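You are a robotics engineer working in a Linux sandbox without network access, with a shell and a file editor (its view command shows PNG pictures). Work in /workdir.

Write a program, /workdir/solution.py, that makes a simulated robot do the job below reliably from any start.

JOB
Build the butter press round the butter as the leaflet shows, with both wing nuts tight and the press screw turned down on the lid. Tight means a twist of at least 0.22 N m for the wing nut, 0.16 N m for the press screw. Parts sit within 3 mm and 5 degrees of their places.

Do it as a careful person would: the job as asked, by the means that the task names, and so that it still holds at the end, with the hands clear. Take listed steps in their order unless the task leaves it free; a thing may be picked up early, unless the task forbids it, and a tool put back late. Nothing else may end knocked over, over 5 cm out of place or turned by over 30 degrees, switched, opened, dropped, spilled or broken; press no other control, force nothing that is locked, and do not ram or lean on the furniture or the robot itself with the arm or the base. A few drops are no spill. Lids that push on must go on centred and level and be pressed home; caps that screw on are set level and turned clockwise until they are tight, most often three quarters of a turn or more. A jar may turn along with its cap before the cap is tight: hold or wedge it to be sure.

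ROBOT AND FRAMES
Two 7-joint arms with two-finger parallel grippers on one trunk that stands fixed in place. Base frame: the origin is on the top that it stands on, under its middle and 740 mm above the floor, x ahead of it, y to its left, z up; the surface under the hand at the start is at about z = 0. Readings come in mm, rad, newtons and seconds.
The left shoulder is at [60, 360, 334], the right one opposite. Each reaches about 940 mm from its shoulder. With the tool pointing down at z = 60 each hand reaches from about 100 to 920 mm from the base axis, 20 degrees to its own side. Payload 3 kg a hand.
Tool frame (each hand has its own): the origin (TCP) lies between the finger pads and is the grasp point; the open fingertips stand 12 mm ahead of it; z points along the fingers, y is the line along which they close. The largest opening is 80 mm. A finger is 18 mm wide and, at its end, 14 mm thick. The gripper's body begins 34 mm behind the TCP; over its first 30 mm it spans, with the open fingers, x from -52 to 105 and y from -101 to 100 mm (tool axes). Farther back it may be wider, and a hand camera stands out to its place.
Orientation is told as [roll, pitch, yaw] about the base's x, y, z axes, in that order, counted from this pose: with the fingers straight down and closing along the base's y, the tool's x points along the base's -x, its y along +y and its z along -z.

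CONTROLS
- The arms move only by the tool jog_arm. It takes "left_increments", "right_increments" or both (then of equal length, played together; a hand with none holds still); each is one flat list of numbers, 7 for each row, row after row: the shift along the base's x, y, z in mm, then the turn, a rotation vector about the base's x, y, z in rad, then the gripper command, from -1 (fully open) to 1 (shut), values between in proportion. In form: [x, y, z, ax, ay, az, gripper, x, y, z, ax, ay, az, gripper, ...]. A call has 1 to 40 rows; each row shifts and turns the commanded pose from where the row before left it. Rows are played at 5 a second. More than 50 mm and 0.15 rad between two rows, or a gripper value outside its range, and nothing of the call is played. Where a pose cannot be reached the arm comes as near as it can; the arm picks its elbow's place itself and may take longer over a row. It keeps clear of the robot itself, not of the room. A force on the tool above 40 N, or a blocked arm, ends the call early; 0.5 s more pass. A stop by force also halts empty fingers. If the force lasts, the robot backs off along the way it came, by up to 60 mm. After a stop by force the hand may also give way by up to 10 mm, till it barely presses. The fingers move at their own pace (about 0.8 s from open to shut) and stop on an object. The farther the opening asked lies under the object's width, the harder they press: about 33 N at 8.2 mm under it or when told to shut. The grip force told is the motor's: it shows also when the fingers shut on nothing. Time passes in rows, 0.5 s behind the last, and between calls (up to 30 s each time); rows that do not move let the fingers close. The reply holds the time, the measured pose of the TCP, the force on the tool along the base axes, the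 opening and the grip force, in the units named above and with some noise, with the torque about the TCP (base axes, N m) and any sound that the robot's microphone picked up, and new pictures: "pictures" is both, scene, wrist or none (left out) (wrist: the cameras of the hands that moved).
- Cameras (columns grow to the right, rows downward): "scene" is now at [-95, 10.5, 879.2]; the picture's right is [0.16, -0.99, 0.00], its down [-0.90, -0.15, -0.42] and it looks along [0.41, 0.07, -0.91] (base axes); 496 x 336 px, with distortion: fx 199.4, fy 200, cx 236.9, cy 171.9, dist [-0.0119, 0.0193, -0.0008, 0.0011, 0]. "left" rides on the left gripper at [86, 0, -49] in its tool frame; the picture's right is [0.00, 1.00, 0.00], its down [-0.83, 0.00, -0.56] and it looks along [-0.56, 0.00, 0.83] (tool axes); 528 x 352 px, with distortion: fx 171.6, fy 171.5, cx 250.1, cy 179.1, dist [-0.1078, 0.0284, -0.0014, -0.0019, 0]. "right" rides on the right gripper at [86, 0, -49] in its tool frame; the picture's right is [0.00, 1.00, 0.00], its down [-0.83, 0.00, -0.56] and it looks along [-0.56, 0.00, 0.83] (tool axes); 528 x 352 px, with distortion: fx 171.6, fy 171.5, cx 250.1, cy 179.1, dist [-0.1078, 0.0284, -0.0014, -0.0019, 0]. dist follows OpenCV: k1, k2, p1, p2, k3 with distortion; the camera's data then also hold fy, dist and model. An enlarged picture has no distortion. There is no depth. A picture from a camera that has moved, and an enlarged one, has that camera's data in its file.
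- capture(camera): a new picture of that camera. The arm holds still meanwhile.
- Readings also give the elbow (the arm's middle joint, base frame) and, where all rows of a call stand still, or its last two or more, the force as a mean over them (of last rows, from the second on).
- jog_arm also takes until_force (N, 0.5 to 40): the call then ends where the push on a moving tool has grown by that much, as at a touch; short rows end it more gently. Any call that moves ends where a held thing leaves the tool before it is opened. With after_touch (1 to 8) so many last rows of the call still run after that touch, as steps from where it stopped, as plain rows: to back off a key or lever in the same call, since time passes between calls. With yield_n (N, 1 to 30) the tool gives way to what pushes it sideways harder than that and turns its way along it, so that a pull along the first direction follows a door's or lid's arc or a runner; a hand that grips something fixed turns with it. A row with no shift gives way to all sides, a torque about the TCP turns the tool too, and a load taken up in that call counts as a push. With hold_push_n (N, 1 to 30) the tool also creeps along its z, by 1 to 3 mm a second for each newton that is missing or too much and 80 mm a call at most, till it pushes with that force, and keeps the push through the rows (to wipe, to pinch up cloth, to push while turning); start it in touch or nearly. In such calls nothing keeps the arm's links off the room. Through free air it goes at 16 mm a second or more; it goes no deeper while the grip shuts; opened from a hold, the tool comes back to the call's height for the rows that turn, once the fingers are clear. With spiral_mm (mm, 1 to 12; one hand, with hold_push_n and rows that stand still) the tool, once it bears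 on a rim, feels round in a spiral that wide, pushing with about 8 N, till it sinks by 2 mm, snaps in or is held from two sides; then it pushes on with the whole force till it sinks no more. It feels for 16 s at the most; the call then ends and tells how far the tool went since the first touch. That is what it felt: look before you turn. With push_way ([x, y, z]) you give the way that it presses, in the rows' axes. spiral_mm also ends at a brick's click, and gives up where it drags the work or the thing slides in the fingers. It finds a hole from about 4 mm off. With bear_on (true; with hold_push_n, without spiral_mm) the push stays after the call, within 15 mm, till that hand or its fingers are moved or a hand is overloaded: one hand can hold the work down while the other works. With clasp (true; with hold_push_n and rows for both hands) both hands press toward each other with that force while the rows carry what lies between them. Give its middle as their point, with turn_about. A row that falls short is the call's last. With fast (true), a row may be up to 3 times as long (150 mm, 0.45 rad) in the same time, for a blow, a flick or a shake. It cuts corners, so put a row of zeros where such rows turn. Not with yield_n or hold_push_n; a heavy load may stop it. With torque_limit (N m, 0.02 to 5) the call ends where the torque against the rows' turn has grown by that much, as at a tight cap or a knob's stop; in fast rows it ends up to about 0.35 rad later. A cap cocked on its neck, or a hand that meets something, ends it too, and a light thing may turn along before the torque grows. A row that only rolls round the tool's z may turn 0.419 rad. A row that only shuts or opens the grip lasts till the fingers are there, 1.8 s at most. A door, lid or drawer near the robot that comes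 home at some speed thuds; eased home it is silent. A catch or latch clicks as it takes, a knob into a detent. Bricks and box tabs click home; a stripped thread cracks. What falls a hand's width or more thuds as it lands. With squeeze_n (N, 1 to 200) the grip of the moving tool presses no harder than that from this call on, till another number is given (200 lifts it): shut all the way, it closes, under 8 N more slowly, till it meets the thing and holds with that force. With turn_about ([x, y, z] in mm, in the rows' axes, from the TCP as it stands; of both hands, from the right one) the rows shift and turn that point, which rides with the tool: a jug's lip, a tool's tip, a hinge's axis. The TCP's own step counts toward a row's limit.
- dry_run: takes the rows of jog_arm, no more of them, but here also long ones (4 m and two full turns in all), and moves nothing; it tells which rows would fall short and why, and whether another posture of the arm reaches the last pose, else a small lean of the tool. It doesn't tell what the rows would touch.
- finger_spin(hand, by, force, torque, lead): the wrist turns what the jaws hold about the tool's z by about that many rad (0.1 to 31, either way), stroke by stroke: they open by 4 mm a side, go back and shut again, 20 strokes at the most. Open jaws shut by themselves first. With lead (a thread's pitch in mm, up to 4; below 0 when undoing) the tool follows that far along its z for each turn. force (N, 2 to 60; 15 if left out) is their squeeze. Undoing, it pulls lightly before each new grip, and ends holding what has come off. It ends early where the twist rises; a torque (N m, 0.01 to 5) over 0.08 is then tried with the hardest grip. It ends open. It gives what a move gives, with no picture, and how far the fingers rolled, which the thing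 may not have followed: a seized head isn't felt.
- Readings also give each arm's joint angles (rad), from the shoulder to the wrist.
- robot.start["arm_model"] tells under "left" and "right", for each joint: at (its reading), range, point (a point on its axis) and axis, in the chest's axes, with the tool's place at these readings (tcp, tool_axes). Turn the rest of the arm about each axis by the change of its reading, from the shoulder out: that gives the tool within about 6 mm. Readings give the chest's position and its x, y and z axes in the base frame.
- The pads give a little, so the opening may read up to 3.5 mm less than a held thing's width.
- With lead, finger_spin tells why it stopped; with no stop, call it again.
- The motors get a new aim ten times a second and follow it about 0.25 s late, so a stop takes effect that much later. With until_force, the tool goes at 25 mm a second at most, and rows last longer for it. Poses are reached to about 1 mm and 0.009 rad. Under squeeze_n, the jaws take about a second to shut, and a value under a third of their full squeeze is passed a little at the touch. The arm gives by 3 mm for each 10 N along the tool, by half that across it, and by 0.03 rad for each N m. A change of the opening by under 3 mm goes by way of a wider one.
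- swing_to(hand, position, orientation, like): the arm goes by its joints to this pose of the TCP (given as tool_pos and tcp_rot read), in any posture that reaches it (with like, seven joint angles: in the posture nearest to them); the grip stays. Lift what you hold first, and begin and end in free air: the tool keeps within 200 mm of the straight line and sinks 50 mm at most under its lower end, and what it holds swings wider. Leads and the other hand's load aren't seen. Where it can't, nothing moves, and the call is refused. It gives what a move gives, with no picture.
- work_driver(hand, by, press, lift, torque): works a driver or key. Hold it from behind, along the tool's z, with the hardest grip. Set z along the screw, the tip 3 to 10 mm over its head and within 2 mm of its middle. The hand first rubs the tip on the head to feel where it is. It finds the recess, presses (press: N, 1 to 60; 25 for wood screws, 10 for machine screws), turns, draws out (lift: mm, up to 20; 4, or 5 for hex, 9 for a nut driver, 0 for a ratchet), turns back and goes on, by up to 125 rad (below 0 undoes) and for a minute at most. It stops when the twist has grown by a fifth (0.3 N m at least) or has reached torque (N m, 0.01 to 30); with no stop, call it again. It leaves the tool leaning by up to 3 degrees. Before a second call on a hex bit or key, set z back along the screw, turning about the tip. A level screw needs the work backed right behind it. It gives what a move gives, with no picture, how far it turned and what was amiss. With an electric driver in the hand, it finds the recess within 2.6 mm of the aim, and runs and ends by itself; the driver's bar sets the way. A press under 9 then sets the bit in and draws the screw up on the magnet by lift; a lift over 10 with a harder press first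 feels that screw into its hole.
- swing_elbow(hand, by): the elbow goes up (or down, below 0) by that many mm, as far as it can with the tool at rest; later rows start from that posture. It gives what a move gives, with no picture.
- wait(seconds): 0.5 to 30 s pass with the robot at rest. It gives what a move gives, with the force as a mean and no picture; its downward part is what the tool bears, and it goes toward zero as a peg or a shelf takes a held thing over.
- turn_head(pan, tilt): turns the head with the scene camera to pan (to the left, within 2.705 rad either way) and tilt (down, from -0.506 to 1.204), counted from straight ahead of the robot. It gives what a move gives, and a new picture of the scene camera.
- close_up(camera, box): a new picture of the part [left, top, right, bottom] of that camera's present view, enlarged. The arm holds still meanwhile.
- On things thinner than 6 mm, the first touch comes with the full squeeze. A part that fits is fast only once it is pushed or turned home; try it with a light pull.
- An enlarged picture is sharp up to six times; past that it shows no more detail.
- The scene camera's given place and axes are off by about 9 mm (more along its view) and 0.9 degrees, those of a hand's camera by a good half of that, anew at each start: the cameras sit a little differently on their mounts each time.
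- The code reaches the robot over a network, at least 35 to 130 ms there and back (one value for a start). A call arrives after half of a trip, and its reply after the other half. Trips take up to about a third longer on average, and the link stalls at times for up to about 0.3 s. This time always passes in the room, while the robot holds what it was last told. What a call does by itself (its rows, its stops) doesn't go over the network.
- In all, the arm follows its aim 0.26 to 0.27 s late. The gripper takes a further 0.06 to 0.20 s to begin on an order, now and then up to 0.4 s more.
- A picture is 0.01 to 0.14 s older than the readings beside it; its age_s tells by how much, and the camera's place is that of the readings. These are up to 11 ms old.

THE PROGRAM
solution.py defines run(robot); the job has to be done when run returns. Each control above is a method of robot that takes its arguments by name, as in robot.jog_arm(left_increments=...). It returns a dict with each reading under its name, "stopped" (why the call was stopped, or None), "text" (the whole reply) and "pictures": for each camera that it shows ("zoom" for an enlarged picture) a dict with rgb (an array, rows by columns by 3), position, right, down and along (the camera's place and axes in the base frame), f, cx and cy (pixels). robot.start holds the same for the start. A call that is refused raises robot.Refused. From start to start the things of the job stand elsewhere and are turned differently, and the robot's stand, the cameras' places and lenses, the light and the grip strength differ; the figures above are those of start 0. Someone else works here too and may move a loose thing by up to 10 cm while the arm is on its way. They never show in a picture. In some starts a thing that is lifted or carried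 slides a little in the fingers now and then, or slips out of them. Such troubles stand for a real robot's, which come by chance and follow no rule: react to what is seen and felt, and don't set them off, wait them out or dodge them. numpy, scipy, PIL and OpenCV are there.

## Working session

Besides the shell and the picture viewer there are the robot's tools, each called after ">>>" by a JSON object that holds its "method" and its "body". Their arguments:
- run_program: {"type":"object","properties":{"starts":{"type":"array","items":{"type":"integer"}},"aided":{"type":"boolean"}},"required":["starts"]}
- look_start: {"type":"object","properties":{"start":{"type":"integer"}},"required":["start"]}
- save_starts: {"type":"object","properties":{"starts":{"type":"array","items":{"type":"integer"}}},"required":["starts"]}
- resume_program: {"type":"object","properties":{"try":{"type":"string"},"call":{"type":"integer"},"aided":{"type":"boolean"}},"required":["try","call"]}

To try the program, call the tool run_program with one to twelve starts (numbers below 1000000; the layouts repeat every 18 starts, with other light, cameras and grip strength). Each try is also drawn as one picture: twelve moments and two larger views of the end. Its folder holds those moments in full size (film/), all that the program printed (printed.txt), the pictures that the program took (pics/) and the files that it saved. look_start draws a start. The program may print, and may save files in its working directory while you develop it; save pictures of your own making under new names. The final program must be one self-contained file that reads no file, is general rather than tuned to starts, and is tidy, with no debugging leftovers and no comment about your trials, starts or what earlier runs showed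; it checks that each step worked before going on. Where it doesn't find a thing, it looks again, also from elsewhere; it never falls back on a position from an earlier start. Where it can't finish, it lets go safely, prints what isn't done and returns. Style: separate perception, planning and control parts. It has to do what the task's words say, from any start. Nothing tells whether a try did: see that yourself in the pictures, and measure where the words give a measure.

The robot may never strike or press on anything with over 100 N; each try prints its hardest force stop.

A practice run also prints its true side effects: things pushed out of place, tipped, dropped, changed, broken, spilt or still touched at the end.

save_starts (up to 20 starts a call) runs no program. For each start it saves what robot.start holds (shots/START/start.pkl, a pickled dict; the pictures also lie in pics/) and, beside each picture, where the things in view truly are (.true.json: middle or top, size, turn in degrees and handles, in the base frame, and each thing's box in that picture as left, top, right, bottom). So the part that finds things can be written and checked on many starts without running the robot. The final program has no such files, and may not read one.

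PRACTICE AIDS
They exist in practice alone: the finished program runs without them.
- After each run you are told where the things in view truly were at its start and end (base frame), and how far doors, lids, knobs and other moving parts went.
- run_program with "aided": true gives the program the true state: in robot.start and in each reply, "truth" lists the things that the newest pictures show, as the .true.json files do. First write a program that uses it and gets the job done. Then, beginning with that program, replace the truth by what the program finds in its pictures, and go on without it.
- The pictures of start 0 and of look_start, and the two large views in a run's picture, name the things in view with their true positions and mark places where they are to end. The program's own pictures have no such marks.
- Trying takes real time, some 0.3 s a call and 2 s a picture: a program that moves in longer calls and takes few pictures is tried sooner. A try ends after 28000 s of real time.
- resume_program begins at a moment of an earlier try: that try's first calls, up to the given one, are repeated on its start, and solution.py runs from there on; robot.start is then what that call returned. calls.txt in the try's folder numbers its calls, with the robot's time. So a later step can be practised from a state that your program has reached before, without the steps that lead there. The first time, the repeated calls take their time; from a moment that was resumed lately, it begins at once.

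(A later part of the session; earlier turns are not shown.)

```bash
cd /workdir && cat src/e_control.py src/f_job.py
```

```text
# ======================================================================================
# Control
# ======================================================================================

class Trouble(Exception):
    """A step did not go as planned; it may be tried again."""


class Dropped(Trouble):
    """The held part left the fingers."""


class Hand:
    """One arm with its gripper and its camera. aim is the pose that it was last sent to."""

    def __init__(self, robot, side):
        self.robot, self.side, self.sign = robot, side, 1 if side == "left" else -1
        self.arm = Arm(robot.start["arm_model"][side], np.array(robot.start["chest position"]))
        self.read(robot.start)
        self.aim, self.opening = self.pose, 80.0
        self.mount = Thing("camera mount", None)
        self.lens = robot.start["pictures"][side]
        self.camera = inverse(self.pose) @ View(self.lens, self.mount).stated
        self.front = shift(480, self.sign * 300, 400) @ DOWN
        self.rest = shift(-60, self.sign * 880, 420) @ turn(z=self.sign * 1.8) @ DOWN

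    def read(self, reply):
        self.pose = shift(*reply[f"{self.side}_tool_pos"])
        self.pose[:3, :3] = Rotation.from_euler("xyz", reply[f"{self.side}_tcp_rot"]).as_matrix() @ DOWN[:3, :3]
        self.joints = np.array(reply[f"{self.side}_joint angles"])
        self.width = reply[f"{self.side}_grip_width"]
        self.force = np.array(reply[f"{self.side}_force"])
        self.torque = np.array(reply[f"{self.side}_ft_torque"])

    def here(self):
        return Route([self.aim], self.joints)

    def increments(self, poses):
        rows = [[*difference(a, b), 1 - self.opening / 40] for a, b in zip([self.aim] + poses, poses)]
        return {f"{self.side}_increments": np.ravel(rows).tolist()}

    def can_follow(self, route):
        """Asks the robot whether it could go this way."""
        poses = route.poses[::-int(np.ceil(len(route.poses) / 40))][::-1]
        try:
            text = self.robot.dry_run(**self.increments(poses))["text"]
        except self.robot.Refused:
            return True     # too long to be asked in one piece; each move is still checked as it ends
        note('dry', text[:200] if "every row" not in text else 'ok')  # DEBUG
        return "every row is in reach" in text

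    def play(self, poses, **options):
        """Goes through the poses, one a row. Tells why the move was stopped, or None."""
        for first in range(0, len(poses), 40):
            batch = poses[first:first + 40]
            reply = self.robot.jog_arm(**self.increments(batch), **options)
            self.read(reply)
            self.aim = self.pose if reply["stopped"] else batch[-1]
            self.reply = reply  # DEBUG
            if reply["stopped"]:
                "row's line" in reply["stopped"] or note('stop', reply["stopped"], self.pose[:3, 3], self.force, self.torque)  # DEBUG
                if "left the tool" in reply["stopped"]:
                    raise Dropped("the part slipped out of the fingers")
                return reply["stopped"]
        return None

    def travel(self, poses):
        """A move through free air, which must arrive."""
        if self.play(poses + poses[-1:]):
            raise Trouble("the hand met something on its way")
        error = difference(self.pose, self.aim)
        if norm(error[:3]) > 6 or norm(error[3:]) > 0.05:
            note('short', error, self.joints)  # DEBUG
            self.aim = self.pose
            raise Trouble("the arm fell short")

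    def go(self, pose):
        self.travel(path(self.aim, pose))

    def go_by(self, *waypoints):
        """Goes through waypoints, bending round the shoulder and turning the way that the wrist can."""
        self.travel(self.arm.through(self.here(), waypoints).poses[1:] or [self.aim])

    def try_swing(self, pose):
        angles = Rotation.from_matrix((pose @ DOWN)[:3, :3]).as_euler("xyz")
        try:
            reply = self.robot.swing_to(hand=self.side, position=pose[:3, 3].tolist(), orientation=angles.tolist(),
                                        like=self.arm.posture(pose).joints.tolist())
        except self.robot.Refused:
            note('refused', self.side, self.pose[:3, 3], pose[:3, 3])  # DEBUG
            return False
        self.read(reply)
        self.aim = self.pose if reply["stopped"] else pose
        if np.abs(self.joints - self.arm.posture(pose).joints).max() > .1: note('swing', self.side, difference(self.pose, pose), self.joints - self.arm.posture(pose).joints)  # DEBUG
        if reply["stopped"]:
            raise Trouble("the hand met something on its way")
        return True

    def swing(self, pose):
        """Takes the empty hand to a pose high up, with the arm in its usual posture; tells whether it could."""
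        if self.pose[2, 3] < READY_HEIGHT - 10:
            self.go_by(self.arm.over(self.aim, max(self.aim[2, 3], 210)), self.arm.ready(self.aim))
        return self.try_swing(pose) or self.try_swing(self.front) and self.try_swing(pose)

    def retire(self):
        """Takes the hand out of the other one's way."""
        if norm(self.pose[:3, 3] - self.rest[:3, 3]) > 20:
            self.swing(self.rest)

    def touch(self, pose, force, row=4.0):
        """Goes slowly and straight toward a pose; tells whether it met something on the way."""
        start, way = self.aim, difference(self.aim, pose)
        stopped = self.play(path(start, pose, row=(row, 0.05), eased=False), until_force=force)
        if stopped and "on the row's line" in stopped:
            self.aim = advance(start, way * (difference(start, self.pose)[:3] @ way[:3]) / (way[:3] @ way[:3]))
        return bool(stopped)

    def rise(self, height):
        """Goes gently straight up."""
        self.travel(path(self.aim, raised(self.aim, height), row=(8, 0.1)))

    def set_opening(self, opening, **options):
        self.opening = float(np.clip(opening, 0, 80))
        self.play([self.aim], **options)

    def look(self, points):
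        """An undistorted close-up that shows the points as large as can be."""
        local = apply(inverse(self.pose @ self.camera), points)
        rays = (local[:, :2] / local[:, 2:].clip(min=1)).clip(-1.6, 1.6)
        square = (rays ** 2).sum(1, keepdims=True).clip(max=2.5)
        k1, k2 = self.lens["dist"][:2]
        pixels = rays * (1 + k1 * square + k2 * square ** 2) * self.lens["f"] + [self.lens["cx"], self.lens["cy"]]
        whole = np.array(self.lens["rgb"].shape[1::-1], float)
        low, high = pixels.min(0).clip(0, whole), pixels.max(0).clip(0, whole)
        size = whole * np.clip(((high - low) / whole).max(), 1 / 6, 1)
        corner = ((low + high - size) / 2).clip(0, whole - size)
        reply = self.robot.close_up(camera=self.side, box=np.r_[corner, corner + size].round().astype(int).tolist())
        fingers = Thing("fingers", visible_hand(self.width), self.pose)
        return View(reply["pictures"]["zoom"], self.mount, [fingers])


# ======================================================================================
# The job
# ======================================================================================

ATTEMPTS = 3
MOUNT_PLAY = np.array([5, 5, 10, 0.012, 0.012, 0.012])      # how far a camera may sit from its stated pose
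IN_HAND = np.array([4, 0.6, 4, 0.01, 0.1, 0.01])            # and a part from where it was gripped, in tool axes
PRESS_PLAY = np.array([3, 3, 0.3, 0.002, 0.002, 0.03])
SEARCH = [(0, 0), (0, 0), (1.2, 0), (-1.2, 0), (0, 1.2), (0, -1.2), (1.3, 1.3), (-1.3, -1.3), (1.3, -1.3), (-1.3, 1.3),
          (2.4, 0), (-2.4, 0)]


class Job:
    """Keeps track of the things on the table and works through the leaflet."""

    def __init__(self, robot):
        self.hands = self.left, self.right = Hand(robot, "left"), Hand(robot, "right")
        self.press = None       # the board with all that is built on it
        self.things = []        # all else on the table
        self.carried = None     # the plan whose part is in a hand
        self.open_seats = {name: list(step.seats) for name, step in STEPS.items()}

    @property
    def scene(self):
        return [self.press, TRUNK] + self.things

    def others(self, part):
        return [thing for thing in self.scene if thing is not part]

    def parts(self, step):
        parts = [thing for thing in self.things if thing.name == step.name]
        if not parts:
            raise Trouble(f"the {step.name} was not found")
        return parts

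    def goals(self, step):
        return step.goals(self.press, self.open_seats[step.name])

    def take_turn(self, hand):
        for other in self.hands:
            if other is not hand:
                other.retire()

    # ---- Looking over the table ----

    def overview(self, hand, x, y):
        """A view from high above a point of the table."""
        self.take_turn(hand)
        hand.swing(camera_over(np.array([x + 64, y, 0]), 440, 0, 0.596, hand.camera))
        hand.set_opening(80)
        return hand.look([(x + a, y + b, 0) for a in span(240) for b in span(340)])

    def calibrate(self):
        """Finds the board, and from views round it how the two cameras really sit."""
        views = []
        for hand in self.hands:
            hand.go(hand.front)
        for hand in self.hands:
            views.append(self.overview(hand, 336, 60))
            self.press = self.press or detect([PlanView(views[-1])], "board", [], least=0.3)
            if not self.press:
                raise Trouble("the board was not found")
            middle = apply(self.press.pose, [0, 0, 40])
            for yaw, pitch in (-1.4, 0.45), (0.3, 0.05):
                hand.go(camera_over(middle, 300, hand.sign * yaw, pitch, hand.camera))
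                views.append(hand.look(apply(self.press.pose, self.press.shape.corners())))
        loose = {self.press: ON_TABLE, self.left.mount: MOUNT_PLAY, self.right.mount: MOUNT_PLAY}
        fit(views, [self.press], loose, [self.press], 12)
        scores = [agreement([view], self.press, []) for view in views]
        note('calibrated', scores, [difference(shift(), hand.mount.pose) for hand in self.hands], self.press)  # DEBUG
        if min(scores) < 0.5:
            raise Trouble("the views of the board do not agree")

    def find_press(self, plan):
        if settle([plan.view], self.press, self.scene) < 0.5:
            board = detect([plan], "board", [], least=0.25)
            if not board:
                raise Trouble("the press was not found")
            turns = round(wrap(heading(self.press.pose) - heading(board.pose)) / np.pi)
            self.press.pose = board.pose @ turn(z=turns * np.pi)
            note('press moved', settle([plan.view], self.press, []), self.press)  # DEBUG

    def survey(self):
        """Lists anew all that stands on the table."""
        plans = [PlanView(self.overview(*place)) for place in
                 ((self.right, 336, 60), (self.right, 336, -240), (self.left, 336, 360))]
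        self.find_press(plans[0])
        found = [self.press] + [leaflet for plan in plans for leaflet in plan.leaflets()]
        found += [thing for thing in self.things if thing.kind and still_there(plans, thing, self.scene)]
        for name in list(KINDS)[1:]:
            for _ in range(len(self.open_seats.get(name, [name])) - sum(thing.name == name for thing in found)):
                thing = detect(plans, name, found)
                note('found' if not self.things else 'refound', name, thing)  # DEBUG
                found += [thing] if thing else []
        butter = [thing for thing in found if thing.name == "butter" and not self.things]
        found += [Thing("dish", DISH, thing.pose) for thing in butter] + [thing for thing in self.things if thing.name == "dish"]
        self.things = found[1:] + [box for plan in plans for box in plan.clutter(found + [ARM_FEET])]

    # ---- Taking and carrying ----

    def get_ready(self, plans):
        """The first plan that the robot finds within its reach, with the hand swung to its beginning."""
        refused = []
        for plan in plans:
            posture = plan.hand, plan.part, plan.grasp[:3, :3].round(2).tolist()
            if posture not in refused:
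                self.take_turn(plan.hand)
                if plan.hand.swing(plan.route.poses[0]) and plan.hand.can_follow(plan.route):
                    note('plan', plan.part.name, plan.hand.side, 'fit' if plan.step else 'slide' if plan.grip.slides else 'carry', plan.cost, plan.grasp[:3, 3], lean(plan.grasp), plan.route.room, plan.goal[:2, 3])  # DEBUG
                    return plan
                refused.append(posture)
                note('  no', plan.part.name, plan.hand.side, plan.cost, plan.grasp[:3, 3], lean(plan.grasp), plan.route.room)  # DEBUG
                if len(refused) > 5:
                    break
        return None

    def look_closely(self, hand, part, reach=5):
        view = hand.look(apply(part.pose, part.shape.corners() * [1.3, 1.3, 1] + [(x, y, 0) for x in span(12) for y in span(12) for _ in "ab"]))
        before = part.pose
        score = settle([view], part, self.scene, reach)
        note('close look', score, difference(before, part.pose)[:2], part, view)  # DEBUG
        if score < 0.45 or abs(wrap(heading(part.pose) - heading(before))) > 0.5:
            part.pose = before
            raise Trouble(f"the {part.name} is not where it was")

    def approach(self, plan):
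        """Brings the open fingers to just above the part, after a close look at it."""
        hand = plan.hand
        hand.opening = plan.grip.opening
        hand.go_by(*hand.arm.way_down(plan.part.pose @ plan.grasp, plan.grip.depth)[:2])
        self.look_closely(hand, plan.part)
        hand.go_by(raised(plan.part.pose @ plan.grasp, plan.grip.depth))

    def pick(self, plan):
        """Takes the part and lifts it."""
        hand, part, grip = plan.hand, plan.part, plan.grip
        self.approach(plan)
        if hand.touch(part.pose @ plan.grasp, 5):
            raise Trouble(f"the fingers met something beside the {part.name}")
        hand.set_opening(0, squeeze_n=grip.squeeze)
        note('gripped', hand.width, difference(hand.pose, part.pose @ plan.grasp)[:3])  # DEBUG
        if not -4.5 < hand.width - grip.width < 2.5:
            raise Trouble(f"the fingers did not get the {part.name}")
        plan.held, plan.origin = inverse(hand.pose) @ part.pose, part.pose
        plan.held[1, 3] = inverse(plan.grasp)[1, 3]
        self.carried = plan
        hand.rise(grip.depth)

    def carry(self, plan, goal, height):
        """Takes the held part to so high above a pose."""
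        hand, end = plan.hand, raised(goal @ inverse(plan.held), height)
        route, waypoints = hand.arm.transit(hand.here(), end, plan.loads(plan.held), Obstacles(self.others(plan.part)))
        if not route:
            raise Trouble(f"there is no free way for the {plan.part.name}")
        hand.travel(route.poses[1:])

    def release(self, plan, opening=None):
        hand = plan.hand
        plan.part.pose, self.carried = hand.pose @ plan.held, None
        hand.set_opening(opening or plan.grip.width + RELEASE_GAP)
        hand.rise(plan.grip.depth)
        hand.go_by(hand.arm.outward(raised(hand.aim, 40)))

    def set_down(self, plan, goal, height):
        self.carry(plan, goal, height)
        plan.hand.touch(raised(goal @ inverse(plan.held), -8), 4, row=2.5)
        note('set down', difference(goal, plan.hand.pose @ plan.held))  # DEBUG
        self.release(plan)
        plan.part.pose = goal

    def slide(self, plan):
        hand = plan.hand
        self.approach(plan)
        start, *way = plan.slide()
        if not hand.touch(raised(start, -4), 4, row=1.5) or hand.aim[2, 3] > start[2, 3] + 3:
            raise Trouble(f"the fingertips did not meet the {plan.part.name}")
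        press = hand.aim[2, 3] - start[2, 3] - 1.6
        hand.play([raised(pose, press) for pose in [start] * 2 + way])
        note('slid', difference(way[-1], hand.pose), hand.force)  # DEBUG
        plan.part.pose = plan.goal
        hand.rise(plan.grip.depth)
        hand.go_by(hand.arm.outward(raised(hand.aim, 50)))

    def move_aside(self, step, later=()):
        """Moves one of the step's parts to where it is easier to take; tells whether there was a way."""
        plans = (plan_detours(step, part, self.goals(step), self.hands, self.scene, later) for part in self.parts(step))
        plan = self.get_ready(itertools.chain.from_iterable(plans))
        if not plan:
            return False
        if plan.grip.slides:
            self.slide(plan)
        else:
            self.pick(plan)
            self.set_down(plan, plan.goal, plan.hover)
        self.look_closely(plan.hand, plan.part, reach=10)
        return True

    def clear_crossbar(self):
        """Takes the crossbar from behind the board while it can be had, if the mould will be in the hand's way."""
        step, later = STEPS["crossbar"], [Thing("mould", MOULD, self.press.pose)]
        for _ in range(4):
            if next(plan_fittings(step, self.parts(step), self.goals(step), self.hands, self.scene + later, EASY), None):
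                return
            if not (self.move_aside(step, later) or self.move_aside(step)):
                return

    # ---- Fitting ----

    def sight(self, plan, seat):
        """Measures the held part and the press in one picture."""
        hand, part = plan.hand, plan.part
        part.pose = hand.pose @ plan.held
        corners = 1.2 * part.shape.corners()
        view = hand.look(np.vstack([apply(part.pose, corners), apply(self.press.pose @ seat, corners),
                                    apply(self.press.pose, [(x, y, TOP) for x in span(80) for y in span(45)])]))
        before = self.press.pose
        fit([view], [self.press], {self.press: PRESS_PLAY}, self.scene)
        play = IN_HAND + [0, 0, 0, 0, 0, 0.2 * (part.name in ("lid", "nut"))]
        fit([view], [part], {part: play}, self.scene, pivot=inverse(plan.held))
        scores = agreement([view], self.press, self.scene), agreement([view], part, self.scene)
        note('sight', scores, difference(before, self.press.pose), difference(plan.held, inverse(hand.pose) @ part.pose), view, part, self.press)  # DEBUG
        self.press.pose = shift(*self.press.pose[:2, 3]) @ turn(z=heading(self.press.pose))
        plan.held = inverse(hand.pose) @ part.pose
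        if scores[0] < 0.4:
            raise Trouble("the press is not where it was")

    def push_home(self, step, hand, home):
        """Lowers the held part from above its seat; tells whether it got there."""
        hand.go(raised(home, step.entry + 5))
        if step.entry > step.lead_in and hand.touch(raised(home, step.lead_in + 3), 4):
            return False
        if not hand.touch(raised(home, step.lead_in - 5), step.push, row=1.5):
            hand.touch(raised(home, -6), step.push, row=3)
        gap = hand.pose[2, 3] - home[2, 3]
        if step.thread + 1.2 < gap < step.lead_in - 1:
            hand.touch(raised(home, -6), 1.5 * step.push, row=1.5)
        note('insert', gap, difference(home, hand.pose), hand.force, hand.torque)  # DEBUG
        return hand.pose[2, 3] - home[2, 3] < step.thread + 1.8

    def insert(self, plan, seat):
        """Tries the part on its seat, and if it catches, a little beside it."""
        hand, step = plan.hand, plan.step
        for offset in SEARCH:
            self.sight(plan, seat)
            home = self.press.pose @ shift(*offset) @ seat @ inverse(plan.held)
            if self.push_home(step, hand, home):
                return
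            hand.travel(path(hand.aim, raised(home, plan.hover), row=(8, 0.1)))
        raise Trouble(f"the {step.name} does not go in")

    def tighten(self, plan):
        pass

    def verify(self, plan, seat):
        hand, part = plan.hand, plan.part
        view = hand.look(apply(self.press.pose, self.press.shape.corners()))
        fit([view], [self.press], {self.press: PRESS_PLAY}, self.scene)
        part.pose = self.press.pose @ seat
        fit([view], [part], {part: np.array([3, 3, 3, 0.05, 0.05, 0.05])}, self.scene)
        note('verify', agreement([view], part, self.scene), difference(seat, inverse(self.press.pose) @ part.pose), view, part, self.press)  # DEBUG
        self.press.pose = shift(*self.press.pose[:2, 3]) @ turn(z=heading(self.press.pose))

    def choose(self, step):
        """A plan for the next part of a step; where there is no fair one, the part is moved aside first."""
        for dearest in FAIR, FAIR, FAIR, DESPERATE:
            plan = self.get_ready(plan_fittings(step, self.parts(step), self.goals(step), self.hands, self.scene, dearest))
            if plan:
                return plan
            if dearest == FAIR and not self.move_aside(step):
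                break
        plan = self.get_ready(plan_fittings(step, self.parts(step), self.goals(step), self.hands, self.scene, DESPERATE))
        if not plan:
            raise Trouble(f"no hand can bring the {step.name} to its place")
        return plan

    def fit_part(self, step):
        plan = self.choose(step)
        seat = inverse(self.press.pose) @ plan.goal
        self.pick(plan)
        self.carry(plan, plan.goal, plan.hover)
        self.insert(plan, seat)
        if step.thread:
            self.tighten(plan)
        self.release(plan, 56 if step.name == "nut" else None)
        self.verify(plan, seat)
        self.things.remove(plan.part)
        self.press.shape = self.press.shape.joined(plan.part.shape, seat)
        seats = self.open_seats[step.name]
        del seats[int(np.argmin([norm((other - seat)[:3, 3]) for other in seats]))]

    # ---- Working through the leaflet ----

    def back_off(self):
        """After trouble: puts a held part back where it came from, and takes the hands up."""
        plan, self.carried = self.carried, None
        for hand in self.hands:
            if plan and plan.hand is hand and hand.width > plan.grip.width - 5:
                hand.rise(max(plan.goal[2, 3] + plan.hover - (hand.aim @ plan.held)[2, 3], 10))
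                self.set_down(plan, plan.origin, plan.grip.depth)
            elif hand.pose[2, 3] < READY_HEIGHT - 10:
                if hand.opening < hand.width:
                    hand.set_opening(hand.width + RELEASE_GAP)
                hand.rise(40)

    def persist(self, action, *arguments):
        """Tries an action, and after trouble again with a fresh look over the table."""
        for attempt in range(ATTEMPTS):
            try:
                if attempt and self.press:
                    self.survey()
                return action(*arguments)
            except Trouble as trouble:
                print(f"Trouble: {trouble}.")
                note('TROUBLE', str(trouble))  # DEBUG
                self.back_off()
        raise Trouble("it was tried too often")

    def work(self):
        if not self.press:
            self.persist(self.calibrate)
            self.survey()
        for step in STEPS.values():
            if step.name == "butter" and self.open_seats["butter"]:
                self.persist(self.clear_crossbar)
            while self.open_seats[step.name]:
                checkpoint(self)  # DEBUG
                self.persist(self.fit_part, step)


def run(robot):
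    Job(robot).work()
```

```bash
cd /workdir && cat dev.py x3.py build.py lg vv.py
```

```text
import pickle, time, traceback, os, copy
RESUME = None
_log, _views, _state = [], [], dict(calls=0, clock=0, truth=None, job=None)
NAMES={'press board':'board','pattern plate':'plate','butter block':'butter','long mould side':'side','short mould end':'end','brass clamp':'clamp','pressing lid':'lid','crossbar':'crossbar','wing nut':'nut','press screw':'screw','grooved block':'rack','holding block':'block'}
def _fmt(a):
    if isinstance(a, Thing):
        s = f"<{a.name} {_fmt(a.pose[:3,3])} {np.degrees(heading(a.pose)):.1f}"
        c = [t for t in _state['truth'] or [] if NAMES.get(t['name']) == a.name]
        if c:
            t = min(c, key=lambda t: norm(np.array(t['centre']) - a.centre()))
            s += f" err {_fmt(a.centre() - t['centre'])} {(np.degrees(heading(a.pose)) - t['yaw'] + 90) % 180 - 90:.1f} t{t['tilt']}"
        return s + ">"
    if isinstance(a, View): return f"v{a.number}"
    if isinstance(a, np.ndarray) and a.shape == (6,): return _fmt(a[:3]) + '(' + ' '.join('%.0f' % (1000 * v) for v in a[3:]) + ')'
    if isinstance(a, (list, tuple, np.ndarray)): return '[' + ' '.join(_fmt(v) for v in a) + ']'
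    if isinstance(a, (float, np.floating)): return ('%.2f' if abs(a) < 3 else '%.1f') % a
    return str(a)
def note(*a):
    _out.write(f"{_state['calls']:4d} {_state['clock']:6.1f} " + ' '.join(_fmt(x) for x in a) + '\n'); _out.flush()
    for v in a:
        if isinstance(v, View) and _state['job'] and _state['job'].press:
            _views.append((a[0], v.number, [copy.copy(t) for t in _state['job'].scene], [copy.copy(t) for t in a if isinstance(t, Thing)], v.mount.pose.copy()))
_shots = {}
_look = Hand.look
def _logged_look(self, points):
    v = _look(self, points); v.number = _state['calls']
    _shots[v.number] = dict(pic=_state['pic'], hand=self.side, pose=self.pose, width=self.width, mount=self.mount.pose, truth=_state['truth'])
    return v
Hand.look = _logged_look
class Proxy:
    def __init__(s, robot): s._r, s.start, s.Refused = robot, robot.start, robot.Refused
    def __getattr__(s, name):
        if name.startswith('_'): raise AttributeError(name)
        def call(**k):
            _state['calls'] += 1
            r = getattr(s._r, name)(**k)
            _state['clock'] = r.get('clock', _state['clock'])
            if r.get('pictures'):
                _state['pic'] = list(r['pictures'].values())[0]
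                if r.get('truth'): _state['truth'] = r['truth']
            return r
        return call
def checkpoint(job):
    robots = [h.robot for h in job.hands]
    for h in job.hands: h.robot = None; h.arm.descents = {}; h.reply = None
    _dump((job, _state['calls']), f"state{_state['calls']}.pkl")
    for h, r in zip(job.hands, robots): h.robot = r
    note('CHECKPOINT')
_CLASSES = {c.__name__: c for c in (Job, Hand, Arm, Thing, Shape, Kind, Route, Plan, Grip, Step)}
class _P(pickle.Pickler):
    def persistent_id(s, o): return o.__name__ if isinstance(o, type) and _CLASSES.get(o.__name__) is o else None
    def reducer_override(s, o):
        if _CLASSES.get(type(o).__name__) is type(o): return object.__new__, (type(o),), o.__dict__
        return NotImplemented
class _U(pickle.Unpickler):
    def persistent_load(s, n): return _CLASSES[n]
def _dump(o, f):
    with open(f, 'wb') as h: _P(h).dump(o)
def load(f):
    with open(f, 'rb') as h: return _U(h).load()
def run(robot):
    global _out
    _out = open('log.txt', 'w'); robot = Proxy(robot); t0 = time.time()
    if RESUME:
        job, _state['calls'] = load(RESUME)
        for h in job.hands: h.robot = robot
        for n, seats in job.open_seats.items(): seats[:] = [min(STEPS[n].seats, key=lambda x: norm((x - o)[:3, 3])) for o in seats]
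        for t in job.things:
            if t.kind: t.kind = KINDS[t.name]; t.shape = t.kind.shape
    else: job = Job(robot)
    _state['job'] = job
    try: job.work()
    except Exception as e:
        note('FAILED', traceback.format_exc()); print('FAILED', repr(e))
    note('END', time.time() - t0, time.process_time())
    _dump((_shots, _views), 'views.pkl')

def _t(self, plan):
    hand, step, held = plan.hand, plan.step, plan.held
    axis = (hand.aim @ held)[:3, 3]
    if step.name == 'screw':
        for k in range(4):
            r = hand.robot.finger_spin(hand=hand.side, by=12, force=30, torque=step.torque, lead=4)
            hand.read(r); hand.aim = hand.pose
            note('spin', hand.pose[:3,3]-[*axis[:2],0], hand.force, hand.torque, hand.width, r['stopped'], r['text'][:900])
            if r['stopped']: break
        hand.opening = hand.width
        hand.set_opening(0); hand.play([hand.aim]*4); note('regrip', hand.force, hand.torque, hand.width)
        for k in range(3):
            stopped = hand.play(stroke(hand.aim, axis, -.3, 0.2, row=.03), torque_limit=step.torque)
            t=hand.torque; hand.play([hand.aim]*4); note('test', bool(stopped), hand_heading(hand.pose), t, hand.force, hand.torque)
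            if stopped: break
        return
    low = (plan.goal @ plan.grasp)[2, 3] + 1.2
    for count in range(20):
        start = hand.aim
        stopped = hand.play(stroke(start, axis, -np.pi, 0.6, row=.3 if count < 8 and lean(start) < .02 else 0.1), torque_limit=step.torque)
        t=hand.torque; hand.play([hand.aim]*4)
        note('turn', count, (hand.pose@held)[:3,3]-[*axis[:2],0], wrap(hand_heading(hand.pose)-hand_heading(start)), t[2], hand.force, hand.torque[2], hand.width, bool(stopped))
        if stopped:
            for k in range(2):
                stopped = hand.play(stroke(hand.aim, axis, -.1, 0, row=.02), torque_limit=.1)
                t=hand.torque; hand.play([hand.aim]*4); note('test', bool(stopped), wrap(hand_heading(hand.pose)-hand_heading(start)), t[2], hand.force, hand.torque, hand.width)
                if hand.torque[2] > .4: break
            break
        hand.set_opening(54)
        hand.travel(stroke(hand.aim, axis, np.pi, hand.aim[2,3]-low, row=0.4 if lean(start) < .02 else .13))
        hand.set_opening(0)
Job.tighten=_t
import glob,sys,re
def text(files): return ''.join(open(f).read() for f in files)
src=text(sorted(glob.glob('/workdir/src/[a-y]_*.py')))
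dev=open('/workdir/dev.py').read()
open('/workdir/lib.py','w').write(src+dev+'\ndef note(*a): pass\n')
if len(sys.argv)>1:
    if sys.argv[1]=='final': out=''.join(l for l in src.splitlines(True) if not l.rstrip().endswith('# DEBUG'))
    else:
        out=src+dev
        if len(sys.argv)>2 and sys.argv[2]!='-': out=out.replace('RESUME = None','RESUME = %r'%('/workdir/runs/'+sys.argv[2]))
        out+=text(sys.argv[3:])
    open('/workdir/solution.py','w').write(out)
#!/bin/bash
# lg RUN [from-call] [to-call] [width]
d=$(ls -d /workdir/runs/$1 /workdir/runs/$1* 2>/dev/null | head -1)
grep -v -E ' (detect|found) ' $d/log.txt | awk -v a=${2:-0} -v b=${3:-99999} '($1+0>=a && $1+0<=b) || /^[A-Za-z<]/' | grep -v -E "dry ok|^  File|^    +[~^a-z]|CHECKPOINT|Traceback" | cut -c1-${4:-230}
from dv import *
import sys,glob
def views_of(run):
    d=sorted(glob.glob(f'/workdir/runs/{run}*'))[0]; return load(d+'/views.pkl')
def mk(shots,n,mount=None):
    s=shots[n]; m=Thing('m',None,s['mount'] if mount is None else mount)
    return View(s['pic'],m,[Thing('f',visible_hand(s['width']),s['pose'])])
if __name__=='__main__':
    shots,views=views_of(sys.argv[1]); ims=[]
    for a in sys.argv[2:]:
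        n=int(a.rstrip('r')); rec=[v for v in views if v[1]==n]
        v=mk(shots,n,rec[-1][4] if rec else None)
        if a.endswith('r') or not rec: ims.append(cv2.resize(np.ascontiguousarray(((shots[n]['pic']['rgb'][...,::-1]/255.)**.7*255).astype(np.uint8)),None,fx=1.5,fy=1.5,interpolation=cv2.INTER_CUBIC)); continue
        scene=rec[-1][2]; th=[t for t in scene if any(np.allclose(t.pose,x.pose) for x in rec[-1][3])]
        v.image=(v.image/255)**.7*255
        ims.append(draw(v,th,scene,1.5))
    mont(ims,'tmp/a.png',2 if len(ims)>1 else 1)
```

>>> {"method": "run_program", "body": {"starts": [1,15,7,16,3], "aided": true}}

```text
start 1: the program ran to its end; ended at 957 s after 452 calls; force stops 0; side effects: press nut0 is still touched; picture: runs/023_start1/film.png
truly, at the start (base frame, mm): press board middle [292.0, 46.0, 79.0], turned -82.0 degrees; pattern plate middle [327.0, 257.0, 9.0], turned -110.0 degrees; butter block middle [295.0, 459.0, 24.0], turned -84.0 degrees; long mould side middle [419.0, 395.0, 45.0], turned -95.0 degrees; short mould end middle [444.0, -122.0, 40.0], turned -80.0 degrees; brass clamp middle [280.0, -141.0, 18.0], turned -92.0 degrees; long mould side middle [471.0, 391.0, 45.0], turned -95.0 degrees; short mould end middle [454.0, -181.0, 40.0], turned -80.0 degrees; brass clamp middle [234.0, -178.0, 18.0], turned -98.0 degrees; pressing lid middle [346.0, -229.0, 17.0], turned -85.0 degrees; crossbar middle [496.0, 72.0, 11.0], turned -90.0 degrees; wing nut middle [148.0, -194.0, 11.0], turned -110.0 degrees; wing nut middle [366.0, -328.0, 11.0], turned -74.0 degrees; press screw middle [464.0, -239.0, 44.0], turned -80.0 degrees; leaflet middle [638.0, 70.0, 133.0], turned -90.0 degrees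; grooved block middle [445.0, 393.0, 9.0], turned -95.0 degrees
truly, at the end (base frame, mm): press board middle [291.0, 45.0, 79.0], turned -82.0 degrees; pattern plate middle [291.0, 44.0, 31.0], turned 98.0 degrees; long mould side middle [257.0, 40.0, 55.0], turned -83.0 degrees; short mould end middle [284.0, 100.0, 60.0], turned -82.0 degrees; brass clamp middle [283.0, 114.0, 82.0], turned 98.0 degrees; long mould side middle [325.0, 49.0, 55.0], turned 98.0 degrees; short mould end middle [299.0, -12.0, 60.0], turned -83.0 degrees; brass clamp middle [300.0, -24.0, 82.0], turned -83.0 degrees; pressing lid middle [292.0, 44.0, 97.0], turned -82.0 degrees; crossbar middle [292.0, 46.0, 137.0], turned -82.0 degrees; wing nut middle [276.0, 155.0, 172.0], turned -78.0 degrees; wing nut middle [305.0, -63.0, 157.0], turned -63.0 degrees; press screw middle [464.0, -239.0, 44.0], turned -80.0 degrees; grooved block middle [445.0, 393.0, 9.0], turned -95.0 degrees; butter dish middle [295.0, 459.0, 5.0], turned -84.0 degrees; leaflet middle [638.0, 70.0, 133.0], turned -90.0 degrees
Trouble: the hand met something on its way.
Trouble: the fingers did not get the plate.
Trouble: the crossbar is not where it was.
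FAILED ValueError('Maximum allowed size exceeded')

start 15: the program ran to its end; ended at 206 s after 88 calls; force stops 0; side effects: none; picture: runs/023_start15/film.png
truly, at the start (base frame, mm): press board middle [294.0, 45.0, 79.0], turned -88.0 degrees; pattern plate middle [193.0, 299.0, 9.0], turned -68.0 degrees; butter block middle [298.0, 456.0, 24.0], turned -96.0 degrees; long mould side middle [399.0, 377.0, 45.0], turned -87.0 degrees; short mould end middle [472.0, -157.0, 40.0], turned -99.0 degrees; brass clamp middle [339.0, -139.0, 18.0], turned -85.0 degrees; long mould side middle [451.0, 380.0, 45.0], turned -87.0 degrees; short mould end middle [462.0, -216.0, 40.0], turned -99.0 degrees; brass clamp middle [228.0, -187.0, 18.0], turned -102.0 degrees; pressing lid middle [348.0, -255.0, 17.0], turned -96.0 degrees; crossbar middle [457.0, 143.0, 11.0], turned -94.0 degrees; wing nut middle [150.0, -245.0, 11.0], turned -105.0 degrees; wing nut middle [259.0, -333.0, 11.0], turned -82.0 degrees; press screw middle [453.0, -274.0, 44.0], turned -99.0 degrees; grooved block middle [425.0, 379.0, 9.0], turned -87.0 degrees; leaflet middle [638.0, 70.0, 133.0], turned -90.0 degrees
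truly, at the end (base frame, mm): press board middle [294.0, 45.0, 79.0], turned -88.0 degrees; pattern plate middle [208.0, 283.0, 9.0], turned -70.0 degrees; butter block middle [298.0, 456.0, 24.0], turned -96.0 degrees; long mould side middle [399.0, 377.0, 45.0], turned -87.0 degrees; short mould end middle [472.0, -157.0, 40.0], turned -99.0 degrees; brass clamp middle [339.0, -139.0, 18.0], turned -85.0 degrees; long mould side middle [451.0, 380.0, 45.0], turned -87.0 degrees; short mould end middle [462.0, -216.0, 40.0], turned -99.0 degrees; brass clamp middle [228.0, -187.0, 18.0], turned -102.0 degrees; pressing lid middle [348.0, -255.0, 17.0], turned -96.0 degrees; crossbar middle [457.0, 143.0, 11.0], turned -94.0 degrees; wing nut middle [150.0, -245.0, 11.0], turned -105.0 degrees; wing nut middle [259.0, -333.0, 11.0], turned -82.0 degrees; press screw middle [453.0, -274.0, 44.0], turned -99.0 degrees; grooved block middle [425.0, 379.0, 9.0], turned -87.0 degrees; butter dish middle [298.0, 456.0, 5.0], turned -96.0 degrees
Trouble: the plate is not where it was.
Trouble: the plate is not where it was.
Trouble: the plate is not where it was.
FAILED Trouble('it was tried too often')

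start 7: the program ran to its end; ended at 322 s after 129 calls; force stops 0; side effects: none; picture: runs/023_start7/film.png
truly, at the start (base frame, mm): press board middle [338.0, 33.0, 79.0], turned -90.0 degrees; pattern plate middle [157.0, 219.0, 9.0], turned -126.0 degrees; butter block middle [230.0, 475.0, 24.0], turned -98.0 degrees; long mould side middle [421.0, 366.0, 45.0], turned -64.0 degrees; short mould end middle [473.0, -176.0, 40.0], turned -107.0 degrees; brass clamp middle [170.0, -48.0, 18.0], turned -61.0 degrees; long mould side middle [468.0, 389.0, 45.0], turned -64.0 degrees; short mould end middle [455.0, -233.0, 40.0], turned -107.0 degrees; brass clamp middle [223.0, -140.0, 18.0], turned -93.0 degrees; pressing lid middle [332.0, -206.0, 17.0], turned -101.0 degrees; crossbar middle [475.0, 35.0, 11.0], turned -94.0 degrees; wing nut middle [145.0, -147.0, 11.0], turned -95.0 degrees; wing nut middle [245.0, -358.0, 11.0], turned -73.0 degrees; press screw middle [438.0, -289.0, 44.0], turned -107.0 degrees; leaflet middle [638.0, 70.0, 133.0], turned -90.0 degrees; grooved block middle [444.0, 377.0, 9.0], turned -64.0 degrees
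truly, at the end (base frame, mm): press board middle [338.0, 33.0, 79.0], turned -90.0 degrees; pattern plate middle [338.0, 32.0, 31.0], turned 90.0 degrees; butter block middle [230.0, 475.0, 24.0], turned -98.0 degrees; long mould side middle [421.0, 366.0, 45.0], turned -64.0 degrees; short mould end middle [473.0, -176.0, 40.0], turned -107.0 degrees; brass clamp middle [170.0, -48.0, 18.0], turned -61.0 degrees; long mould side middle [468.0, 389.0, 45.0], turned -64.0 degrees; short mould end middle [455.0, -233.0, 40.0], turned -107.0 degrees; brass clamp middle [223.0, -140.0, 18.0], turned -93.0 degrees; pressing lid middle [332.0, -206.0, 17.0], turned -101.0 degrees; crossbar middle [465.0, 135.0, 11.0], turned -94.0 degrees; wing nut middle [145.0, -147.0, 11.0], turned -95.0 degrees; wing nut middle [245.0, -358.0, 11.0], turned -73.0 degrees; press screw middle [438.0, -289.0, 44.0], turned -107.0 degrees; leaflet middle [638.0, 70.0, 133.0], turned -90.0 degrees; grooved block middle [444.0, 377.0, 9.0], turned -64.0 degrees
Trouble: the plate is not where it was.
Trouble: the fingertips did not meet the crossbar.
Trouble: the crossbar is not where it was.
Trouble: the crossbar is not where it was.
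FAILED Trouble('it was tried too often')

start 16: the program ran to its end; ended at 469 s after 195 calls; force stops 2, the hardest at 40 N; side effects: none; picture: runs/023_start16/film.png
truly, at the start (base frame, mm): press board middle [283.0, 49.0, 79.0], turned -65.0 degrees; pattern plate middle [242.0, 287.0, 9.0], turned -100.0 degrees; butter block middle [243.0, 478.0, 24.0], turned -121.0 degrees; long mould side middle [387.0, 319.0, 45.0], turned -94.0 degrees; short mould end middle [469.0, -199.0, 40.0], turned -74.0 degrees; brass clamp middle [263.0, -136.0, 18.0], turned -91.0 degrees; long mould side middle [439.0, 315.0, 45.0], turned -94.0 degrees; short mould end middle [486.0, -256.0, 40.0], turned -74.0 degrees; brass clamp middle [350.0, -188.0, 18.0], turned -87.0 degrees; pressing lid middle [357.0, -317.0, 17.0], turned -114.0 degrees; crossbar middle [456.0, 20.0, 11.0], turned -89.0 degrees; wing nut middle [246.0, -256.0, 11.0], turned -117.0 degrees; wing nut middle [156.0, -231.0, 11.0], turned -114.0 degrees; press screw middle [502.0, -312.0, 44.0], turned -74.0 degrees; leaflet middle [617.0, 126.0, 133.0], turned -89.0 degrees; holding block middle [486.0, -256.0, 12.0], turned -74.0 degrees
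truly, at the end (base frame, mm): press board middle [283.0, 49.0, 79.0], turned -65.0 degrees; pattern plate middle [286.0, 43.0, 35.0], turned 116.0 degrees; butter block middle [253.0, 240.0, 20.0], turned 171.0 degrees; long mould side middle [387.0, 319.0, 45.0], turned -94.0 degrees; short mould end middle [469.0, -199.0, 40.0], turned -74.0 degrees; brass clamp middle [263.0, -136.0, 18.0], turned -91.0 degrees; long mould side middle [439.0, 315.0, 45.0], turned -94.0 degrees; short mould end middle [486.0, -256.0, 40.0], turned -74.0 degrees; brass clamp middle [350.0, -188.0, 18.0], turned -87.0 degrees; pressing lid middle [357.0, -317.0, 17.0], turned -114.0 degrees; crossbar middle [442.0, 87.0, 11.0], turned -89.0 degrees; wing nut middle [246.0, -256.0, 11.0], turned -117.0 degrees; wing nut middle [156.0, -231.0, 11.0], turned -114.0 degrees; press screw middle [502.0, -312.0, 44.0], turned -74.0 degrees; grooved block middle [413.0, 317.0, 9.0], turned -94.0 degrees; leaflet middle [617.0, 126.0, 133.0], turned -89.0 degrees
Trouble: the hand met something on its way.
Trouble: the plate is not where it was.
Trouble: the crossbar is not where it was.
Trouble: the crossbar is not where it was.
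Trouble: the part slipped out of the fingers.
Trouble: no hand can bring the butter to its place.
Trouble: no hand can bring the butter to its place.
FAILED Trouble('it was tried too often')

start 3: the program ran to its end; ended at 305 s after 118 calls; force stops 0; side effects: none; picture: runs/023_start3/film.png
truly, at the start (base frame, mm): press board middle [322.0, 84.0, 79.0], turned -92.0 degrees; pattern plate middle [196.0, 185.0, 9.0], turned -91.0 degrees; butter block middle [276.0, 466.0, 24.0], turned -86.0 degrees; long mould side middle [417.0, 386.0, 45.0], turned -111.0 degrees; short mould end middle [450.0, -156.0, 40.0], turned -92.0 degrees; brass clamp middle [179.0, -101.0, 18.0], turned -78.0 degrees; long mould side middle [465.0, 367.0, 45.0], turned -111.0 degrees; short mould end middle [448.0, -216.0, 40.0], turned -92.0 degrees; brass clamp middle [188.0, -186.0, 18.0], turned -55.0 degrees; pressing lid middle [329.0, -291.0, 17.0], turned -104.0 degrees; crossbar middle [493.0, 60.0, 11.0], turned -91.0 degrees; wing nut middle [196.0, -260.0, 11.0], turned -119.0 degrees; wing nut middle [249.0, -316.0, 11.0], turned -79.0 degrees; press screw middle [447.0, -274.0, 44.0], turned -92.0 degrees; grooved block middle [441.0, 376.0, 9.0], turned -111.0 degrees; leaflet middle [629.0, 13.0, 133.0], turned -89.0 degrees
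truly, at the end (base frame, mm): press board middle [322.0, 84.0, 79.0], turned -92.0 degrees; pattern plate middle [323.0, 84.0, 31.0], turned -92.0 degrees; butter block middle [276.0, 466.0, 24.0], turned -86.0 degrees; long mould side middle [417.0, 386.0, 45.0], turned -111.0 degrees; short mould end middle [450.0, -156.0, 40.0], turned -92.0 degrees; brass clamp middle [179.0, -101.0, 18.0], turned -78.0 degrees; long mould side middle [465.0, 367.0, 45.0], turned -111.0 degrees; short mould end middle [448.0, -216.0, 40.0], turned -92.0 degrees; brass clamp middle [188.0, -186.0, 18.0], turned -55.0 degrees; pressing lid middle [329.0, -291.0, 17.0], turned -104.0 degrees; crossbar middle [447.0, 61.0, 11.0], turned -87.0 degrees; wing nut middle [196.0, -260.0, 11.0], turned -119.0 degrees; wing nut middle [249.0, -316.0, 11.0], turned -79.0 degrees; press screw middle [447.0, -274.0, 44.0], turned -92.0 degrees; leaflet middle [629.0, 13.0, 133.0], turned -89.0 degrees; holding block middle [448.0, -216.0, 12.0], turned -92.0 degrees
Trouble: the crossbar is not where it was.
Trouble: the crossbar is not where it was.
Trouble: the part slipped out of the fingers.
FAILED Trouble('it was tried too often')
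```

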